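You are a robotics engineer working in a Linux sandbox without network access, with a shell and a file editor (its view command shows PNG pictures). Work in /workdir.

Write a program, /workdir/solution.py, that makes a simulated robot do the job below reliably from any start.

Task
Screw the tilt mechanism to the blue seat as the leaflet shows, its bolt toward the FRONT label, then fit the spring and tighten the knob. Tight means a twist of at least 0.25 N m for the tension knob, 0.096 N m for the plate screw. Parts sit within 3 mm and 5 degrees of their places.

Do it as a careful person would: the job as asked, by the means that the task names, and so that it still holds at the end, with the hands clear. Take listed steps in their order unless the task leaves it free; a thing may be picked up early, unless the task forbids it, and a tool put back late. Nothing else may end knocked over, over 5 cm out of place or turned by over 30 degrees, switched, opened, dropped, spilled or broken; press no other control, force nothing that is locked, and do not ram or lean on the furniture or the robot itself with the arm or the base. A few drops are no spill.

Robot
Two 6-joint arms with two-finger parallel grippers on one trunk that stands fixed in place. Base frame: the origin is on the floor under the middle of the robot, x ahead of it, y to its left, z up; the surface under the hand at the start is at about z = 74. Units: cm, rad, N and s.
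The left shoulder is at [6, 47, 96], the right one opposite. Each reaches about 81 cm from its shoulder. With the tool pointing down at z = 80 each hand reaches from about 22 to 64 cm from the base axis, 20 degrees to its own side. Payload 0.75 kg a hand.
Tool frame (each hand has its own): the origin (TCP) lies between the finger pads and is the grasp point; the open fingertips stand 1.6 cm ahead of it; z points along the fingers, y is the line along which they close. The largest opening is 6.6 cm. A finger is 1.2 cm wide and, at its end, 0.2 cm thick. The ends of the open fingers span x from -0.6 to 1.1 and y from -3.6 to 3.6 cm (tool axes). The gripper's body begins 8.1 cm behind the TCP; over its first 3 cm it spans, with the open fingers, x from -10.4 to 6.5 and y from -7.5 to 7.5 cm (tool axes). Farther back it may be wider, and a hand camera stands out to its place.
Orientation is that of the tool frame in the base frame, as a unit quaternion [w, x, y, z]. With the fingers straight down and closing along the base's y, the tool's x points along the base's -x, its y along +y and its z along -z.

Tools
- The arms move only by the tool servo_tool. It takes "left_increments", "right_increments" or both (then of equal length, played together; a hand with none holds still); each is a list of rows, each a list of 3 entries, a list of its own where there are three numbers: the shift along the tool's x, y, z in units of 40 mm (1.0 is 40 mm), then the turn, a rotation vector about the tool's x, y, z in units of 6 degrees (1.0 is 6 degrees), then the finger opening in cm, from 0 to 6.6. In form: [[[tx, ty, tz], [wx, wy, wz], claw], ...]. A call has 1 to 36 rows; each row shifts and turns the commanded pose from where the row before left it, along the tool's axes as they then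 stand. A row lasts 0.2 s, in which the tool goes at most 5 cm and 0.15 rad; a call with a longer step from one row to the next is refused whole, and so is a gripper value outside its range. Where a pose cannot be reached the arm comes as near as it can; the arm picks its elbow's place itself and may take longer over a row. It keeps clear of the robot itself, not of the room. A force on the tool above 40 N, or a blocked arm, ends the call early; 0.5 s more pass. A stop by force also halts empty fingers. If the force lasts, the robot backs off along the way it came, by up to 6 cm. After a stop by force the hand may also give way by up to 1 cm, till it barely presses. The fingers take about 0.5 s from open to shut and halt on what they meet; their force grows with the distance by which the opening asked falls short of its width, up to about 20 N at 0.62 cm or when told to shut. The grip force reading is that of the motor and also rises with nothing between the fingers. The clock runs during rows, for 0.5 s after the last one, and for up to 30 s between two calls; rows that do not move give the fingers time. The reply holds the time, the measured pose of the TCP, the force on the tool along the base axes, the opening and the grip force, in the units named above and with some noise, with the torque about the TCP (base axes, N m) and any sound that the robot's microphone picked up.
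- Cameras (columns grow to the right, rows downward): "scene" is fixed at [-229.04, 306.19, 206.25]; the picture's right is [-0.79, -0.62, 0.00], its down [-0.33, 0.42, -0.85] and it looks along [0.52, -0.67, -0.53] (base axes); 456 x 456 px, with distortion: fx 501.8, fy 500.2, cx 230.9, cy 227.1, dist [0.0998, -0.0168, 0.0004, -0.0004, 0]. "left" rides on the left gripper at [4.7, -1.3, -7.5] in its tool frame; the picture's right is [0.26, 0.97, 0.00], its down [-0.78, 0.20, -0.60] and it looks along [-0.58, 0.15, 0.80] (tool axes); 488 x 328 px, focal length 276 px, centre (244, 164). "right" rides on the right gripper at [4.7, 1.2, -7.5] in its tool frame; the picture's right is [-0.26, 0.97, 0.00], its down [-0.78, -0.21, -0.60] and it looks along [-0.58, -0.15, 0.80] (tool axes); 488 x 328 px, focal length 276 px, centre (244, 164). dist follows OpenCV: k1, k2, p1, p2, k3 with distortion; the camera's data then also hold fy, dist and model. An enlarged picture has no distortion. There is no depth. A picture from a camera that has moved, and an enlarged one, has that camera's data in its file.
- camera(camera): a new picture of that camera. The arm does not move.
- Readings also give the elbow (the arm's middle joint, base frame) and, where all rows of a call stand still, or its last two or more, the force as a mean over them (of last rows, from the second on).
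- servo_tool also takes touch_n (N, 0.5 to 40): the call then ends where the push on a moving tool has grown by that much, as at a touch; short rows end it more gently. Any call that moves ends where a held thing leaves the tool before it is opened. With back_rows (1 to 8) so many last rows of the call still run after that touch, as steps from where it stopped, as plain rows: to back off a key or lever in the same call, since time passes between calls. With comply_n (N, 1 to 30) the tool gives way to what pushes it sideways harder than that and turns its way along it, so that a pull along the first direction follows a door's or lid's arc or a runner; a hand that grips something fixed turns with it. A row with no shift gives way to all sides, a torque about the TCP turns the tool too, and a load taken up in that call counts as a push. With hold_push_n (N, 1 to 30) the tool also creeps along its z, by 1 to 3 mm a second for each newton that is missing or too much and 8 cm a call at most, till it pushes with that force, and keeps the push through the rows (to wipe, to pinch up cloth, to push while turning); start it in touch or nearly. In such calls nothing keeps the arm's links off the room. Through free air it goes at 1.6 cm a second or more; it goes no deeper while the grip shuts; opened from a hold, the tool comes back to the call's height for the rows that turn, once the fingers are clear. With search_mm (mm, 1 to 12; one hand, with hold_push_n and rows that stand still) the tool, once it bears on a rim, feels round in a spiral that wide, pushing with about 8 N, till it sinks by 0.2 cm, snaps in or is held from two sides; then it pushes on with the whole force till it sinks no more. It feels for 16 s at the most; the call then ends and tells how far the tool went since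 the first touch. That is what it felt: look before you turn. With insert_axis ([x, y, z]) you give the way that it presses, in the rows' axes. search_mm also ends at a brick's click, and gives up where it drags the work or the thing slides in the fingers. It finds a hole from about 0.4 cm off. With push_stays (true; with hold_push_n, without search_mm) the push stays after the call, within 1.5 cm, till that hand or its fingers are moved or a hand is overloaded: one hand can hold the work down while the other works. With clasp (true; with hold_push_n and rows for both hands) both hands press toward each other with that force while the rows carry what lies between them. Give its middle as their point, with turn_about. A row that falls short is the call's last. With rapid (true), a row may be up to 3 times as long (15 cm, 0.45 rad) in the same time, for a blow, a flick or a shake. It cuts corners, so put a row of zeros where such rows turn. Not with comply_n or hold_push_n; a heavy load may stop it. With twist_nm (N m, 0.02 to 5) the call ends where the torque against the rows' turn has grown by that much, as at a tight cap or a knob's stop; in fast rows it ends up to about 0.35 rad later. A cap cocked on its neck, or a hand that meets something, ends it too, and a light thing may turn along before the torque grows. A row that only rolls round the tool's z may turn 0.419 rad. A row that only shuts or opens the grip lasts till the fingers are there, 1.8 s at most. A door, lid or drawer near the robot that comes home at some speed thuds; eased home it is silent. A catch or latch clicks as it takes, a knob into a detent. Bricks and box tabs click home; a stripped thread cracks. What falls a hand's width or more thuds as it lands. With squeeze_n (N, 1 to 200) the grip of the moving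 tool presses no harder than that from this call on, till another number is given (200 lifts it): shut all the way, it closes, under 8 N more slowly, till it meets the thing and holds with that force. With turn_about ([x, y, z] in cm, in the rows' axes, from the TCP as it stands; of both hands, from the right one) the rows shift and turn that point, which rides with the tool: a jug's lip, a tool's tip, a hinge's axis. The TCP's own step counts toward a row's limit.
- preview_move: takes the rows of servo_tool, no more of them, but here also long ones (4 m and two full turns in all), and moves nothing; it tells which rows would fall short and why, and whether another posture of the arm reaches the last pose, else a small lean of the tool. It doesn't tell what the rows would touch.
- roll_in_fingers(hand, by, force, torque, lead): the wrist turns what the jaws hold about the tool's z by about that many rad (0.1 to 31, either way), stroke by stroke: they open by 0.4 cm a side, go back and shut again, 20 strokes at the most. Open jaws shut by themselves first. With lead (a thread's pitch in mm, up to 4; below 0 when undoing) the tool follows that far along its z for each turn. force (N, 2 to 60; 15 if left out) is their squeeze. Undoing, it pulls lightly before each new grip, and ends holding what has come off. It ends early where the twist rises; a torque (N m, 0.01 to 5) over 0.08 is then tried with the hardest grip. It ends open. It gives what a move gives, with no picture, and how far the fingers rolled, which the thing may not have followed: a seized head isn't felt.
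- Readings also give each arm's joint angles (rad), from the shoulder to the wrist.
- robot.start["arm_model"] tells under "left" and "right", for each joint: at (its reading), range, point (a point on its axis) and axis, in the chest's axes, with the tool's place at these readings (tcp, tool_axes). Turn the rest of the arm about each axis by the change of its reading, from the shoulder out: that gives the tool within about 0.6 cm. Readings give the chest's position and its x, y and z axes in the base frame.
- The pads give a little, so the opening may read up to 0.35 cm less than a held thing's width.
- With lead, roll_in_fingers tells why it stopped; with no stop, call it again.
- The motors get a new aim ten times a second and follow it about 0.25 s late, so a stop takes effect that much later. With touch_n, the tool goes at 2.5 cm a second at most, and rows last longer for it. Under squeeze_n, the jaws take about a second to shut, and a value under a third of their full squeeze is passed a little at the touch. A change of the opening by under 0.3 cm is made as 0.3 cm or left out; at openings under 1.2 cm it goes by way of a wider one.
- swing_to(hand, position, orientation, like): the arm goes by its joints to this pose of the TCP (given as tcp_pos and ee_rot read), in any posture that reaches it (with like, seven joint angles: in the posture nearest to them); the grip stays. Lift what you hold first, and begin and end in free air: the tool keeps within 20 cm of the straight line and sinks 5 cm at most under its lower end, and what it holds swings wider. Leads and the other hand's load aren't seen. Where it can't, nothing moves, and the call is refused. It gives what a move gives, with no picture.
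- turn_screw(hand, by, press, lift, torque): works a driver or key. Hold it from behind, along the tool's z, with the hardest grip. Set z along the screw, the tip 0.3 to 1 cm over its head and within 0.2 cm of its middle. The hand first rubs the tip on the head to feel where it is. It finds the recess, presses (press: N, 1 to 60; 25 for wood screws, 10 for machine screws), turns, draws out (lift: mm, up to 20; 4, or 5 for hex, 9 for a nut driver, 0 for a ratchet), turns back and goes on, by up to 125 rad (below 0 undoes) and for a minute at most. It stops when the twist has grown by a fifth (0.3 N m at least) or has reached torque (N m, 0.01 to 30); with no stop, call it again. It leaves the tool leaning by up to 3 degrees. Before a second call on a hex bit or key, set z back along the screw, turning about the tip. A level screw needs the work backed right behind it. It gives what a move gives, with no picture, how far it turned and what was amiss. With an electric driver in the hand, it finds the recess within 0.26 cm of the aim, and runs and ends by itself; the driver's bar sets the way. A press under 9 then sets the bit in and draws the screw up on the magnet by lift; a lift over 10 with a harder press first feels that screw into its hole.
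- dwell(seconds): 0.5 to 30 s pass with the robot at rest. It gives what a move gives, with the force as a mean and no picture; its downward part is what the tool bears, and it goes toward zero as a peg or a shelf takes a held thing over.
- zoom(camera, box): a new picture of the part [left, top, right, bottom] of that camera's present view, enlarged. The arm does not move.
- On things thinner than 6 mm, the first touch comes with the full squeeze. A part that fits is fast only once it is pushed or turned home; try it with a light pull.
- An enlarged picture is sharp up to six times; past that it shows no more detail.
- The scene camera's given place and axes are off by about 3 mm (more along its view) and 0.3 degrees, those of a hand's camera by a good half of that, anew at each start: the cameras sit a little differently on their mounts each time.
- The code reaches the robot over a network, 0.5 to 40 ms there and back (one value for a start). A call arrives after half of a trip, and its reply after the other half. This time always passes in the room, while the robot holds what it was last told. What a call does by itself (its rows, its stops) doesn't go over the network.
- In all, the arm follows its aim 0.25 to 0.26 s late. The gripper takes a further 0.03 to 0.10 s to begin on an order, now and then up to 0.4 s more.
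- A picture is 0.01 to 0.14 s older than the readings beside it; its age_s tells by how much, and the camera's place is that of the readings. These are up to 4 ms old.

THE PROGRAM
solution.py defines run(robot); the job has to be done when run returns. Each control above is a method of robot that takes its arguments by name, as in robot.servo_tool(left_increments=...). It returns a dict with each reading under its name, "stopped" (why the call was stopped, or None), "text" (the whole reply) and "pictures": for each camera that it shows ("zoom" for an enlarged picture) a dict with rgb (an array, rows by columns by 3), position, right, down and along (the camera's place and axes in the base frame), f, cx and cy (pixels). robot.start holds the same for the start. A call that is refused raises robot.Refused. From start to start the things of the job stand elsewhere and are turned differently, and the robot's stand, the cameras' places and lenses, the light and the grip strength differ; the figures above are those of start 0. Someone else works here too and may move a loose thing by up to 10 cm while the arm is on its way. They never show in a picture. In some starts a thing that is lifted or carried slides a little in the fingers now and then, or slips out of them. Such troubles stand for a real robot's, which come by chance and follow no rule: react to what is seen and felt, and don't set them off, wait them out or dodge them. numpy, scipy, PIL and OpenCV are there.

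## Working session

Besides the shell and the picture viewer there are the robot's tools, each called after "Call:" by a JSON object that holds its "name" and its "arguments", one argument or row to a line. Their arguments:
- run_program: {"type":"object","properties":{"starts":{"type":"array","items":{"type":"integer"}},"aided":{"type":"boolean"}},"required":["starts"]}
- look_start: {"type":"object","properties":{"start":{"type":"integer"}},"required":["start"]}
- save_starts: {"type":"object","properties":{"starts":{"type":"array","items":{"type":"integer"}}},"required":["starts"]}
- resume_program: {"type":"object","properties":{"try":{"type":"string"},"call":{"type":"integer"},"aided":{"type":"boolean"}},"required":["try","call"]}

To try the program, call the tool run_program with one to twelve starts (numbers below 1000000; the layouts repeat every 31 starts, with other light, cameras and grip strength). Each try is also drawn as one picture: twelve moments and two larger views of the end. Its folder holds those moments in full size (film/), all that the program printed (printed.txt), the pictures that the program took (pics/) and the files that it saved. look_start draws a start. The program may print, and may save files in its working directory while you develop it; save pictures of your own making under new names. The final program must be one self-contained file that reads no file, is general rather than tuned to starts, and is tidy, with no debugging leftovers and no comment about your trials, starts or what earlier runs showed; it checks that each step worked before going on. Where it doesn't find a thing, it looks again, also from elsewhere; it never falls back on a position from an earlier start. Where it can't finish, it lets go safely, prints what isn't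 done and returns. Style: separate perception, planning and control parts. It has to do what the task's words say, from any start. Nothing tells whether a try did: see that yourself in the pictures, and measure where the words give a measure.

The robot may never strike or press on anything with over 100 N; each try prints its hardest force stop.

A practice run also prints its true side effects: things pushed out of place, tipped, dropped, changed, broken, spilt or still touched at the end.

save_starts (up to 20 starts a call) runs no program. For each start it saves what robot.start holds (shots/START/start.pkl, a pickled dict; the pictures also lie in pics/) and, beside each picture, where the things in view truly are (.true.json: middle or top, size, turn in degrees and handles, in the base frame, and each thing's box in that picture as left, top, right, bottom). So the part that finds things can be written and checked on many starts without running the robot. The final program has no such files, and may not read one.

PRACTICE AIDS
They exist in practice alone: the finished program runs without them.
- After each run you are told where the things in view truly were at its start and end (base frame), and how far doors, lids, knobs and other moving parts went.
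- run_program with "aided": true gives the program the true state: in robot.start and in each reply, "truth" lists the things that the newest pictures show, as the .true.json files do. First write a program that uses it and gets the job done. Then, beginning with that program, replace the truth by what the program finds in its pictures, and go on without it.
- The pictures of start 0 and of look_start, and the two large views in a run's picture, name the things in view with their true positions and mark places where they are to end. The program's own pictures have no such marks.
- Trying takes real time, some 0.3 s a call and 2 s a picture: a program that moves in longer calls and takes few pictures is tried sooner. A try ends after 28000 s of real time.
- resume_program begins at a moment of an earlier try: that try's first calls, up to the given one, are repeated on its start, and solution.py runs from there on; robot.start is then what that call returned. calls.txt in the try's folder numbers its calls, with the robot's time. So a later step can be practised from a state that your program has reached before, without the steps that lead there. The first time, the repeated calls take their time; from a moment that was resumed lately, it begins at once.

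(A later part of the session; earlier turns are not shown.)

Call:
{"name": "run_program", "arguments": {
  "starts": [133,134,135,136,137,138,139,140,141,142,143,144]
}}

```text
start 133: the program ran to its end; ended at 1538 s after 1147 calls; force stops 0; side effects: none; picture: runs/107_start133/film.png
truly, at the start (base frame, cm): blue typist seat middle [49.0, 4.3, 76.9], turned -95.0 degrees; tilt mechanism middle [42.6, 39.8, 78.9], turned -93.0 degrees; tension spring middle [40.1, -22.6, 76.0], turned -92.0 degrees; tension knob middle [42.0, -35.6, 76.4], turned -94.0 degrees; electric cross screwdriver middle [52.8, -34.0, 89.9], turned -103.0 degrees; cross screwdriver middle [54.7, -25.9, 84.1], turned -103.0 degrees; way bar (green end pushed in: it drives in; red: o middle [52.3, -33.9, 84.8], slid to 0.5 (shut -0.5, open 0.5); screw block middle [29.9, -27.0, 75.0], turned -87.0 degrees; tool block middle [53.8, -29.9, 77.5], turned -103.0 degrees
truly, at the end (base frame, cm): blue typist seat middle [48.9, 4.4, 76.9], turned -96.0 degrees; tilt mechanism middle [54.2, 4.0, 84.7], turned -96.0 degrees; tension knob middle [48.4, -1.0, 87.7], turned 19.0 degrees; plate screw middle [40.4, -5.3, 79.5], turned -167.0 degrees; plate screw middle [55.3, -6.8, 79.5], turned 30.0 degrees; electric cross screwdriver middle [53.1, -33.9, 89.9], turned -110.0 degrees; cross screwdriver middle [54.8, -25.9, 84.1], turned -103.0 degrees; way bar (green end pushed in: it drives in; red: o middle [52.6, -33.8, 84.9], slid to 0.5 (shut -0.5, open 0.5); screw block middle [29.8, -27.2, 75.0], turned -88.0 degrees; electric cross screwdriver shaft middle [52.9, -34.0, 79.5], turned to -14669.0 degrees (shut 0.0, open 360.0); tool block middle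 [53.8, -29.9, 77.5], turned -103.0 degrees
truly, parts that move: way bar (green end pushed in: it drives in; red: o slides from -5 (shut) to 5 (open) mm: 5 at the start, 5 to 5 on the way, 5 at the end; electric cross screwdriver shaft turns from 0 (shut) to 360 (open) degrees: 0 at the start, -14669.2 to 0 on the way, -14669 at the end

start 134: the program ran to its end; ended at 1437 s after 1052 calls; force stops 0; side effects: none; picture: runs/107_start134/film.png
truly, at the start (base frame, cm): blue typist seat middle [52.8, 0.0, 76.9], turned -90.0 degrees; tilt mechanism middle [58.6, 37.8, 78.9], turned -89.0 degrees; tension spring middle [48.1, -24.0, 76.0], turned -89.0 degrees; tension knob middle [46.4, -35.4, 76.4], turned -99.0 degrees; plate screw middle [37.4, -22.9, 76.2], turned -103.0 degrees; electric cross screwdriver middle [57.8, -36.0, 89.9], turned -125.0 degrees; way bar (green end pushed in: it drives in; red: o middle [57.4, -35.8, 84.8], slid to 0.5 (shut -0.5, open 0.5); cross screwdriver middle [62.6, -29.2, 84.1], turned -125.0 degrees; electric cross screwdriver shaft middle [57.8, -36.1, 79.5], turned to 0.0 degrees (shut 0.0, open 360.0); screw block middle [36.2, -28.0, 75.0], turned -103.0 degrees; tool block middle [60.3, -32.6, 77.5], turned -125.0 degrees
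truly, at the end (base frame, cm): blue typist seat middle [52.8, 0.0, 76.9], turned -90.0 degrees; tilt mechanism middle [58.1, -0.1, 84.7], turned -90.0 degrees; tension knob middle [52.8, -5.6, 87.7], turned 15.0 degrees; plate screw middle [60.4, 10.4, 79.5], turned -48.0 degrees; electric cross screwdriver middle [57.9, -35.9, 89.9], turned -112.0 degrees; way bar (green end pushed in: it drives in; red: o middle [57.4, -35.8, 84.8], slid to 0.5 (shut -0.5, open 0.5); cross screwdriver middle [62.6, -29.2, 84.1], turned -125.0 degrees; electric cross screwdriver shaft middle [57.8, -36.0, 79.5], turned to -14674.0 degrees (shut 0.0, open 360.0); screw block middle [36.0, -28.1, 75.0], turned -103.0 degrees; tool block middle [60.3, -32.6, 77.5], turned -125.0 degrees
truly, parts that move: way bar (green end pushed in: it drives in; red: o slides from -5 (shut) to 5 (open) mm: 5 at the start, 5 to 5 on the way, 5 at the end; electric cross screwdriver shaft turns from 0 (shut) to 360 (open) degrees: 0 at the start, -14674 to 0 on the way, -14674 at the end

start 135: the program ran to its end; ended at 1343 s after 941 calls; force stops 0; side effects: none; picture: runs/107_start135/film.png
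truly, at the start (base frame, cm): blue typist seat middle [42.5, 0.9, 76.9], turned -89.0 degrees; tilt mechanism middle [42.6, 37.6, 78.9], turned -80.0 degrees; tension spring middle [42.8, -20.6, 76.0], turned -96.0 degrees; tension knob middle [37.2, -38.1, 76.4], turned -93.0 degrees; electric cross screwdriver middle [57.9, -33.7, 89.9], turned -93.0 degrees; way bar (green end pushed in: it drives in; red: o middle [57.4, -33.7, 84.8], slid to 0.5 (shut -0.5, open 0.5); cross screwdriver middle [58.5, -25.4, 84.1], turned -93.0 degrees; screw block middle [28.0, -33.2, 75.0], turned -94.0 degrees; tool block middle [58.2, -29.5, 77.5], turned -93.0 degrees; leaflet middle [74.9, -12.3, 87.3], turned -92.0 degrees
truly, at the end (base frame, cm): blue typist seat middle [42.5, 1.0, 76.9], turned -90.0 degrees; tilt mechanism middle [47.8, 0.9, 84.7], turned -90.0 degrees; tension knob middle [42.5, -4.6, 87.7], turned -77.0 degrees; plate screw middle [50.0, -9.5, 79.5], turned 57.0 degrees; electric cross screwdriver middle [58.1, -33.7, 89.9], turned -101.0 degrees; way bar (green end pushed in: it drives in; red: o middle [57.6, -33.6, 84.9], slid to 0.5 (shut -0.5, open 0.5); cross screwdriver middle [58.5, -25.4, 84.1], turned -93.0 degrees; screw block middle [27.7, -33.5, 75.0], turned -94.0 degrees; electric cross screwdriver shaft middle [58.0, -33.7, 79.5], turned to -9156.1 degrees (shut 0.0, open 360.0); tool block middle [58.2, -29.5, 77.5], turned -93.0 degrees; leaflet middle [74.9, -12.3, 87.3], turned -92.0 degrees
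truly, parts that move: way bar (green end pushed in: it drives in; red: o slides from -5 (shut) to 5 (open) mm: 5 at the start, 5 to 5 on the way, 5 at the end; electric cross screwdriver shaft turns from 0 (shut) to 360 (open) degrees: 0 at the start, -9156.1 to 0 on the way, -9156.1 at the end

start 136: the program ran to its end; ended at 1460 s after 1047 calls; force stops 0; side effects: none; picture: runs/107_start136/film.png
truly, at the start (base frame, cm): blue typist seat middle [46.4, 2.3, 76.9], turned -92.0 degrees; tilt mechanism middle [45.5, 37.2, 78.9], turned -86.0 degrees; tension knob middle [39.8, -32.4, 76.4], turned -102.0 degrees; electric cross screwdriver middle [56.1, -34.7, 89.9], turned -72.0 degrees; way bar (green end pushed in: it drives in; red: o middle [55.6, -34.8, 84.8], slid to 0.5 (shut -0.5, open 0.5); cross screwdriver middle [53.5, -26.7, 84.1], turned -72.0 degrees; tool block middle [54.8, -30.6, 77.5], turned -72.0 degrees
truly, at the end (base frame, cm): blue typist seat middle [46.4, 2.3, 76.9], turned -93.0 degrees; tilt mechanism middle [51.6, 2.0, 84.7], turned -93.0 degrees; tension knob middle [46.0, -3.3, 87.7], turned -74.0 degrees; plate screw middle [54.4, 12.4, 79.5], turned -112.0 degrees; electric cross screwdriver middle [56.4, -34.8, 89.9], turned -67.0 degrees; way bar (green end pushed in: it drives in; red: o middle [55.9, -34.9, 84.9], slid to 0.5 (shut -0.5, open 0.5); cross screwdriver middle [53.5, -26.7, 84.1], turned -72.0 degrees; electric cross screwdriver shaft middle [56.2, -34.7, 79.5], turned to -9245.5 degrees (shut 0.0, open 360.0); tool block middle [54.8, -30.6, 77.5], turned -72.0 degrees
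truly, parts that move: way bar (green end pushed in: it drives in; red: o slides from -5 (shut) to 5 (open) mm: 5 at the start, 5 to 5 on the way, 5 at the end; electric cross screwdriver shaft turns from 0 (shut) to 360 (open) degrees: 0 at the start, -9245.5 to 0 on the way, -9245.5 at the end

start 137: the program ran to its end; ended at 1445 s after 1042 calls; force stops 0; side effects: none; picture: runs/107_start137/film.png
truly, at the start (base frame, cm): blue typist seat middle [52.8, 0.7, 76.9], turned -86.0 degrees; tilt mechanism middle [55.2, 38.2, 78.9], turned -101.0 degrees; tension spring middle [50.5, -31.0, 76.0], turned -112.0 degrees; tension knob middle [46.8, -38.8, 76.4], turned -57.0 degrees; plate screw middle [38.2, -26.5, 76.2], turned -104.0 degrees; plate screw middle [37.4, -29.9, 76.2], turned -104.0 degrees; plate screw middle [36.6, -33.3, 76.2], turned -104.0 degrees; plate screw middle [35.8, -36.7, 76.2], turned -104.0 degrees; screw block middle [37.0, -31.6, 75.0], turned -104.0 degrees; electric cross screwdriver middle [65.4, -35.1, 89.9], turned -80.0 degrees; cross screwdriver middle [64.0, -26.8, 84.1], turned -80.0 degrees; way bar (green end pushed in: it drives in; red: o middle [64.9, -35.1, 84.8], slid to 0.5 (shut -0.5, open 0.5); tool block middle [64.7, -30.9, 77.5], turned -80.0 degrees
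truly, at the end (base frame, cm): blue typist seat middle [52.9, 0.7, 76.9], turned -86.0 degrees; tilt mechanism middle [58.3, 1.2, 84.7], turned -86.0 degrees; tension spring middle [53.5, -4.7, 85.9], turned 9.0 degrees; tension knob middle [53.4, -4.7, 87.7], turned 57.0 degrees; plate screw middle [46.2, -10.3, 79.5], turned -171.0 degrees; screw block middle [36.9, -31.6, 75.0], turned -104.0 degrees; electric cross screwdriver middle [65.7, -35.0, 89.9], turned -67.0 degrees; cross screwdriver middle [64.1, -26.8, 84.1], turned -80.0 degrees; way bar (green end pushed in: it drives in; red: o middle [65.2, -35.2, 84.9], slid to 0.5 (shut -0.5, open 0.5); electric cross screwdriver shaft middle [65.6, -35.0, 79.5], turned to -9683.5 degrees (shut 0.0, open 360.0); tool block middle [64.8, -30.9, 77.5], turned -80.0 degrees
truly, parts that move: way bar (green end pushed in: it drives in; red: o slides from -5 (shut) to 5 (open) mm: 5 at the start, 5 to 5 on the way, 5 at the end; electric cross screwdriver shaft turns from 0 (shut) to 360 (open) degrees: 0 at the start, -9683.5 to 0 on the way, -9683.5 at the end

start 138: the program ran to its end; ended at 1372 s after 979 calls; force stops 0; side effects: none; picture: runs/107_start138/film.png
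truly, at the start (base frame, cm): blue typist seat middle [52.8, 2.0, 76.9], turned -89.0 degrees; tilt mechanism middle [50.5, 40.3, 78.9], turned -94.0 degrees; tension spring middle [40.7, -20.5, 76.0], turned 111.0 degrees; tension knob middle [45.9, -32.6, 76.4], turned -81.0 degrees; electric cross screwdriver middle [59.2, -32.2, 89.9], turned -89.0 degrees; cross screwdriver middle [59.2, -23.9, 84.1], turned -89.0 degrees; way bar (green end pushed in: it drives in; red: o middle [58.7, -32.2, 84.8], slid to 0.5 (shut -0.5, open 0.5); screw block middle [34.1, -25.8, 75.0], turned -91.0 degrees; tool block middle [59.3, -28.0, 77.5], turned -89.0 degrees
truly, at the end (base frame, cm): blue typist seat middle [52.8, 2.0, 76.9], turned -89.0 degrees; tilt mechanism middle [58.1, 2.2, 84.7], turned -89.0 degrees; tension knob middle [52.9, -3.4, 87.7], turned 27.0 degrees; plate screw middle [45.4, -8.5, 79.5], turned -172.0 degrees; electric cross screwdriver middle [59.5, -32.2, 89.9], turned -103.0 degrees; cross screwdriver middle [59.2, -23.9, 84.1], turned -89.0 degrees; way bar (green end pushed in: it drives in; red: o middle [58.9, -32.1, 84.9], slid to 0.5 (shut -0.5, open 0.5); screw block middle [33.9, -26.0, 75.0], turned -91.0 degrees; electric cross screwdriver shaft middle [59.4, -32.2, 79.5], turned to -9098.2 degrees (shut 0.0, open 360.0); tool block middle [59.2, -28.0, 77.5], turned -89.0 degrees
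truly, parts that move: way bar (green end pushed in: it drives in; red: o slides from -5 (shut) to 5 (open) mm: 5 at the start, 5 to 5 on the way, 5 at the end; electric cross screwdriver shaft turns from 0 (shut) to 360 (open) degrees: 0 at the start, -9098.2 to 0 on the way, -9098.2 at the end

start 139: the program ran to its end; ended at 1611 s after 1181 calls; force stops 0; side effects: none; picture: runs/107_start139/film.png
truly, at the start (base frame, cm): blue typist seat middle [48.4, 3.4, 76.9], turned -94.0 degrees; tilt mechanism middle [43.2, 41.1, 78.9], turned -79.0 degrees; tension spring middle [38.9, -25.4, 76.0], turned 91.0 degrees; tension knob middle [42.7, -35.9, 76.4], turned -84.0 degrees; plate screw middle [32.9, -34.3, 76.2], turned -93.0 degrees; electric cross screwdriver middle [56.0, -34.9, 89.9], turned -100.0 degrees; way bar (green end pushed in: it drives in; red: o middle [55.5, -34.8, 84.8], slid to 0.5 (shut -0.5, open 0.5); cross screwdriver middle [57.6, -26.7, 84.1], turned -100.0 degrees; screw block middle [33.2, -29.0, 75.0], turned -93.0 degrees; tool block middle [56.8, -30.7, 77.5], turned -100.0 degrees
truly, at the end (base frame, cm): blue typist seat middle [48.5, 3.5, 76.9], turned -94.0 degrees; tilt mechanism middle [53.7, 3.1, 84.7], turned -94.0 degrees; tension knob middle [48.0, -2.0, 87.7], turned 13.0 degrees; plate screw middle [55.2, -7.5, 79.5], turned 31.0 degrees; electric cross screwdriver middle [55.9, -34.7, 89.9], turned -107.0 degrees; way bar (green end pushed in: it drives in; red: o middle [55.5, -34.7, 84.8], slid to 0.5 (shut -0.5, open 0.5); cross screwdriver middle [57.5, -26.7, 84.1], turned -100.0 degrees; screw block middle [32.9, -29.2, 75.0], turned -92.0 degrees; electric cross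 screwdriver shaft middle [56.1, -34.9, 79.5], turned to -9174.9 degrees (shut 0.0, open 360.0); tool block middle [56.8, -30.7, 77.5], turned -100.0 degrees
truly, parts that move: way bar (green end pushed in: it drives in; red: o slides from -5 (shut) to 5 (open) mm: 5 at the start, 5 to 5 on the way, 5 at the end; electric cross screwdriver shaft turns from 0 (shut) to 360 (open) degrees: 0 at the start, -9175 to 0 on the way, -9174.9 at the end

start 140: the program ran to its end; ended at 1415 s after 1026 calls; force stops 0; side effects: none; picture: runs/107_start140/film.png
truly, at the start (base frame, cm): blue typist seat middle [42.4, 4.2, 76.9], turned -95.0 degrees; tilt mechanism middle [42.3, 39.7, 78.9], turned -94.0 degrees; tension spring middle [33.5, -25.5, 76.0], turned 109.0 degrees; tension knob middle [35.3, -36.0, 76.4], turned -17.0 degrees; electric cross screwdriver middle [49.0, -36.8, 89.9], turned -98.0 degrees; cross screwdriver middle [50.2, -28.5, 84.1], turned -98.0 degrees; way bar (green end pushed in: it drives in; red: o middle [48.6, -36.7, 84.8], slid to 0.5 (shut -0.5, open 0.5); screw block middle [26.1, -30.6, 75.0], turned -91.0 degrees; tool block middle [49.7, -32.6, 77.5], turned -98.0 degrees
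truly, at the end (base frame, cm): blue typist seat middle [42.4, 4.3, 76.9], turned -95.0 degrees; tilt mechanism middle [47.7, 3.8, 84.7], turned -96.0 degrees; tension knob middle [41.9, -1.1, 87.7], turned 102.0 degrees; plate screw middle [48.9, -6.8, 79.5], turned 57.0 degrees; electric cross screwdriver middle [49.2, -36.9, 89.9], turned -111.0 degrees; cross screwdriver middle [50.1, -28.5, 84.1], turned -98.0 degrees; way bar (green end pushed in: it drives in; red: o middle [48.7, -36.7, 84.9], slid to 0.5 (shut -0.5, open 0.5); electric cross screwdriver shaft middle [49.0, -36.8, 79.5], turned to -9246.8 degrees (shut 0.0, open 360.0); screw block middle [25.9, -31.0, 75.0], turned -91.0 degrees; tool block middle [49.6, -32.6, 77.5], turned -98.0 degrees
truly, parts that move: way bar (green end pushed in: it drives in; red: o slides from -5 (shut) to 5 (open) mm: 5 at the start, 5 to 5 on the way, 5 at the end; electric cross screwdriver shaft turns from 0 (shut) to 360 (open) degrees: 0 at the start, -9246.8 to 0 on the way, -9246.8 at the end

start 141: the program ran to its end; ended at 1502 s after 1102 calls; force stops 0; side effects: none; picture: runs/107_start141/film.png
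truly, at the start (base frame, cm): blue typist seat middle [50.3, 4.7, 76.9], turned -85.0 degrees; tilt mechanism middle [45.1, 42.1, 78.9], turned -95.0 degrees; tension spring middle [46.4, -26.5, 76.0], turned -86.0 degrees; tension knob middle [47.3, -36.1, 76.4], turned -67.0 degrees; electric cross screwdriver middle [58.0, -34.4, 89.9], turned -102.0 degrees; way bar (green end pushed in: it drives in; red: o middle [57.6, -34.3, 84.8], slid to 0.5 (shut -0.5, open 0.5); cross screwdriver middle [59.9, -26.2, 84.1], turned -102.0 degrees; screw block middle [33.1, -30.1, 75.0], turned -101.0 degrees; tool block middle [59.0, -30.2, 77.5], turned -102.0 degrees
truly, at the end (base frame, cm): blue typist seat middle [50.3, 4.8, 76.9], turned -85.0 degrees; tilt mechanism middle [55.6, 5.3, 84.7], turned -85.0 degrees; tension knob middle [50.8, -0.6, 87.7], turned 34.0 degrees; electric cross screwdriver middle [58.4, -34.3, 89.9], turned -102.0 degrees; way bar (green end pushed in: it drives in; red: o middle [57.8, -34.3, 84.9], slid to 0.5 (shut -0.5, open 0.5); cross screwdriver middle [59.9, -26.2, 84.1], turned -102.0 degrees; screw block middle [33.0, -30.1, 75.0], turned -101.0 degrees; electric cross screwdriver shaft middle [58.3, -34.4, 79.5], turned to -9106.4 degrees (shut 0.0, open 360.0); tool block middle [59.1, -30.2, 77.5], turned -102.0 degrees
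truly, parts that move: way bar (green end pushed in: it drives in; red: o slides from -5 (shut) to 5 (open) mm: 5 at the start, 5 to 5 on the way, 5 at the end; electric cross screwdriver shaft turns from 0 (shut) to 360 (open) degrees: 0 at the start, -9106.4 to 0 on the way, -9106.4 at the end

start 142: the program ran to its end; ended at 1456 s after 1055 calls; force stops 0; side effects: none; picture: runs/107_start142/film.png
truly, at the start (base frame, cm): blue typist seat middle [49.4, 6.2, 76.9], turned -92.0 degrees; tilt mechanism middle [48.1, 43.6, 78.9], turned -94.0 degrees; tension spring middle [41.7, -19.0, 76.0], turned -112.0 degrees; tension knob middle [38.3, -33.2, 76.4], turned 80.0 degrees; plate screw middle [30.0, -29.0, 76.2], turned -83.0 degrees; plate screw middle [30.5, -32.5, 76.2], turned -83.0 degrees; electric cross screwdriver middle [53.3, -31.6, 89.9], turned -118.0 degrees; way bar (green end pushed in: it drives in; red: o middle [52.9, -31.3, 84.8], slid to 0.5 (shut -0.5, open 0.5); screw block middle [29.8, -27.2, 75.0], turned -83.0 degrees; cross screwdriver middle [57.4, -24.2, 84.1], turned -118.0 degrees; tool block middle [55.4, -27.9, 77.5], turned -118.0 degrees
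truly, at the end (base frame, cm): blue typist seat middle [49.4, 6.4, 76.9], turned -93.0 degrees; tilt mechanism middle [54.7, 6.2, 84.7], turned -93.0 degrees; tension spring middle [49.3, 0.9, 85.9], turned -31.0 degrees; tension knob middle [49.2, 0.9, 87.7], turned -152.0 degrees; plate screw middle [41.4, -3.7, 79.5], turned -161.0 degrees; electric cross screwdriver middle [53.2, -31.6, 89.9], turned -104.0 degrees; way bar (green end pushed in: it drives in; red: o middle [52.8, -31.5, 84.8], slid to 0.5 (shut -0.5, open 0.5); screw block middle [29.6, -27.2, 75.0], turned -84.0 degrees; cross screwdriver middle [57.4, -24.2, 84.1], turned -118.0 degrees; electric cross screwdriver shaft middle [53.5, -31.6, 79.5], turned to -9084.0 degrees (shut 0.0, open 360.0); tool block middle [55.5, -27.9, 77.5], turned -118.0 degrees
truly, parts that move: way bar (green end pushed in: it drives in; red: o slides from -5 (shut) to 5 (open) mm: 5 at the start, 5 to 5 on the way, 5 at the end; electric cross screwdriver shaft turns from 0 (shut) to 360 (open) degrees: 0 at the start, -9084 to 0 on the way, -9084 at the end

start 143: the program ran to its end; ended at 3273 s after 3302 calls; force stops 0; side effects: none; picture: runs/107_start143/film.png
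truly, at the start (base frame, cm): blue typist seat middle [57.7, 4.3, 76.9], turned -85.0 degrees; tilt mechanism middle [64.0, 40.2, 78.9], turned -82.0 degrees; tension spring middle [50.5, -25.8, 76.0], turned -64.0 degrees; tension knob middle [60.6, -25.3, 76.4], turned -128.0 degrees; plate screw middle [43.6, -33.5, 76.2], turned -83.0 degrees; plate screw middle [44.1, -37.0, 76.2], turned -83.0 degrees; screw block middle [43.4, -31.8, 75.0], turned -83.0 degrees; electric cross screwdriver middle [72.4, -33.2, 89.9], turned -115.0 degrees; way bar (green end pushed in: it drives in; red: o middle [72.0, -33.0, 84.8], slid to 0.5 (shut -0.5, open 0.5); electric cross screwdriver shaft middle [72.5, -33.2, 79.5], turned to 0.0 degrees (shut 0.0, open 360.0); cross screwdriver middle [76.0, -25.6, 84.1], turned -115.0 degrees; tool block middle [74.3, -29.4, 77.5], turned -115.0 degrees
truly, at the end (base frame, cm): blue typist seat middle [58.3, 6.7, 76.9], turned -89.0 degrees; tilt mechanism middle [63.9, 6.6, 84.7], turned -90.0 degrees; tension spring middle [50.5, -25.8, 76.0], turned -64.0 degrees; tension knob middle [60.6, -25.3, 76.4], turned -128.0 degrees; plate screw middle [43.5, -33.6, 76.2], turned -83.0 degrees; screw block middle [43.3, -31.8, 75.0], turned -83.0 degrees; electric cross screwdriver middle [72.4, -33.2, 89.9], turned -115.0 degrees; way bar (green end pushed in: it drives in; red: o middle [72.0, -33.0, 84.8], slid to 0.5 (shut -0.5, open 0.5); electric cross screwdriver shaft middle [72.5, -33.2, 79.5], turned to 0.0 degrees (shut 0.0, open 360.0); cross screwdriver middle [76.0, -25.6, 84.1], turned -115.0 degrees; tool block middle [74.3, -29.4, 77.5], turned -115.0 degrees
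truly, parts that move: way bar (green end pushed in: it drives in; red: o slides from -5 (shut) to 5 (open) mm: 5 at the start, 5 to 5 on the way, 5 at the end; electric cross screwdriver shaft turns from 0 (shut) to 360 (open) degrees: 0 at the start, 0 to 0 on the way, 0 at the end
screws Bumped('left hand: stopped in row 11 (left hand): the arm was blocked; the commanded pose is now the measured one')
screws Failure('the screw that fell was not found')
screws Failure('the screw that fell was not found')

start 144: the program ran to its end; ended at 1437 s after 1025 calls; force stops 0; side effects: none; picture: runs/107_start144/film.png
truly, at the start (base frame, cm): blue typist seat middle [46.1, -0.4, 76.9], turned -92.0 degrees; tilt mechanism middle [48.2, 37.9, 78.9], turned -73.0 degrees; tension knob middle [40.8, -36.1, 76.4], turned -89.0 degrees; electric cross screwdriver middle [53.0, -35.6, 89.9], turned -126.0 degrees; cross screwdriver middle [58.0, -28.9, 84.1], turned -126.0 degrees; tool block middle [55.6, -32.2, 77.5], turned -126.0 degrees; screw block middle [32.1, -29.2, 75.0], turned -72.0 degrees
truly, at the end (base frame, cm): blue typist seat middle [46.1, -0.5, 76.9], turned -92.0 degrees; tilt mechanism middle [51.4, -0.7, 84.7], turned -92.0 degrees; tension knob middle [45.9, -6.0, 87.7], turned -46.0 degrees; electric cross screwdriver middle [53.3, -35.5, 89.9], turned -112.0 degrees; way bar (green end pushed in: it drives in; red: o middle [52.7, -35.4, 84.9], slid to 0.5 (shut -0.5, open 0.5); cross screwdriver middle [58.2, -29.0, 84.1], turned -126.0 degrees; electric cross screwdriver shaft middle [53.1, -35.6, 79.5], turned to -9103.5 degrees (shut 0.0, open 360.0); tool block middle [55.6, -32.2, 77.5], turned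 -126.0 degrees; screw block middle [31.5, -29.6, 75.0], turned -72.0 degrees
truly, parts that move: way bar (green end pushed in: it drives in; red: o slides from -5 (shut) to 5 (open) mm: 5 at the start, 5 to 5 on the way, 5 at the end; electric cross screwdriver shaft turns from 0 (shut) to 360 (open) degrees: 0 at the start, -9103.5 to 0.1 on the way, -9103.5 at the end
```

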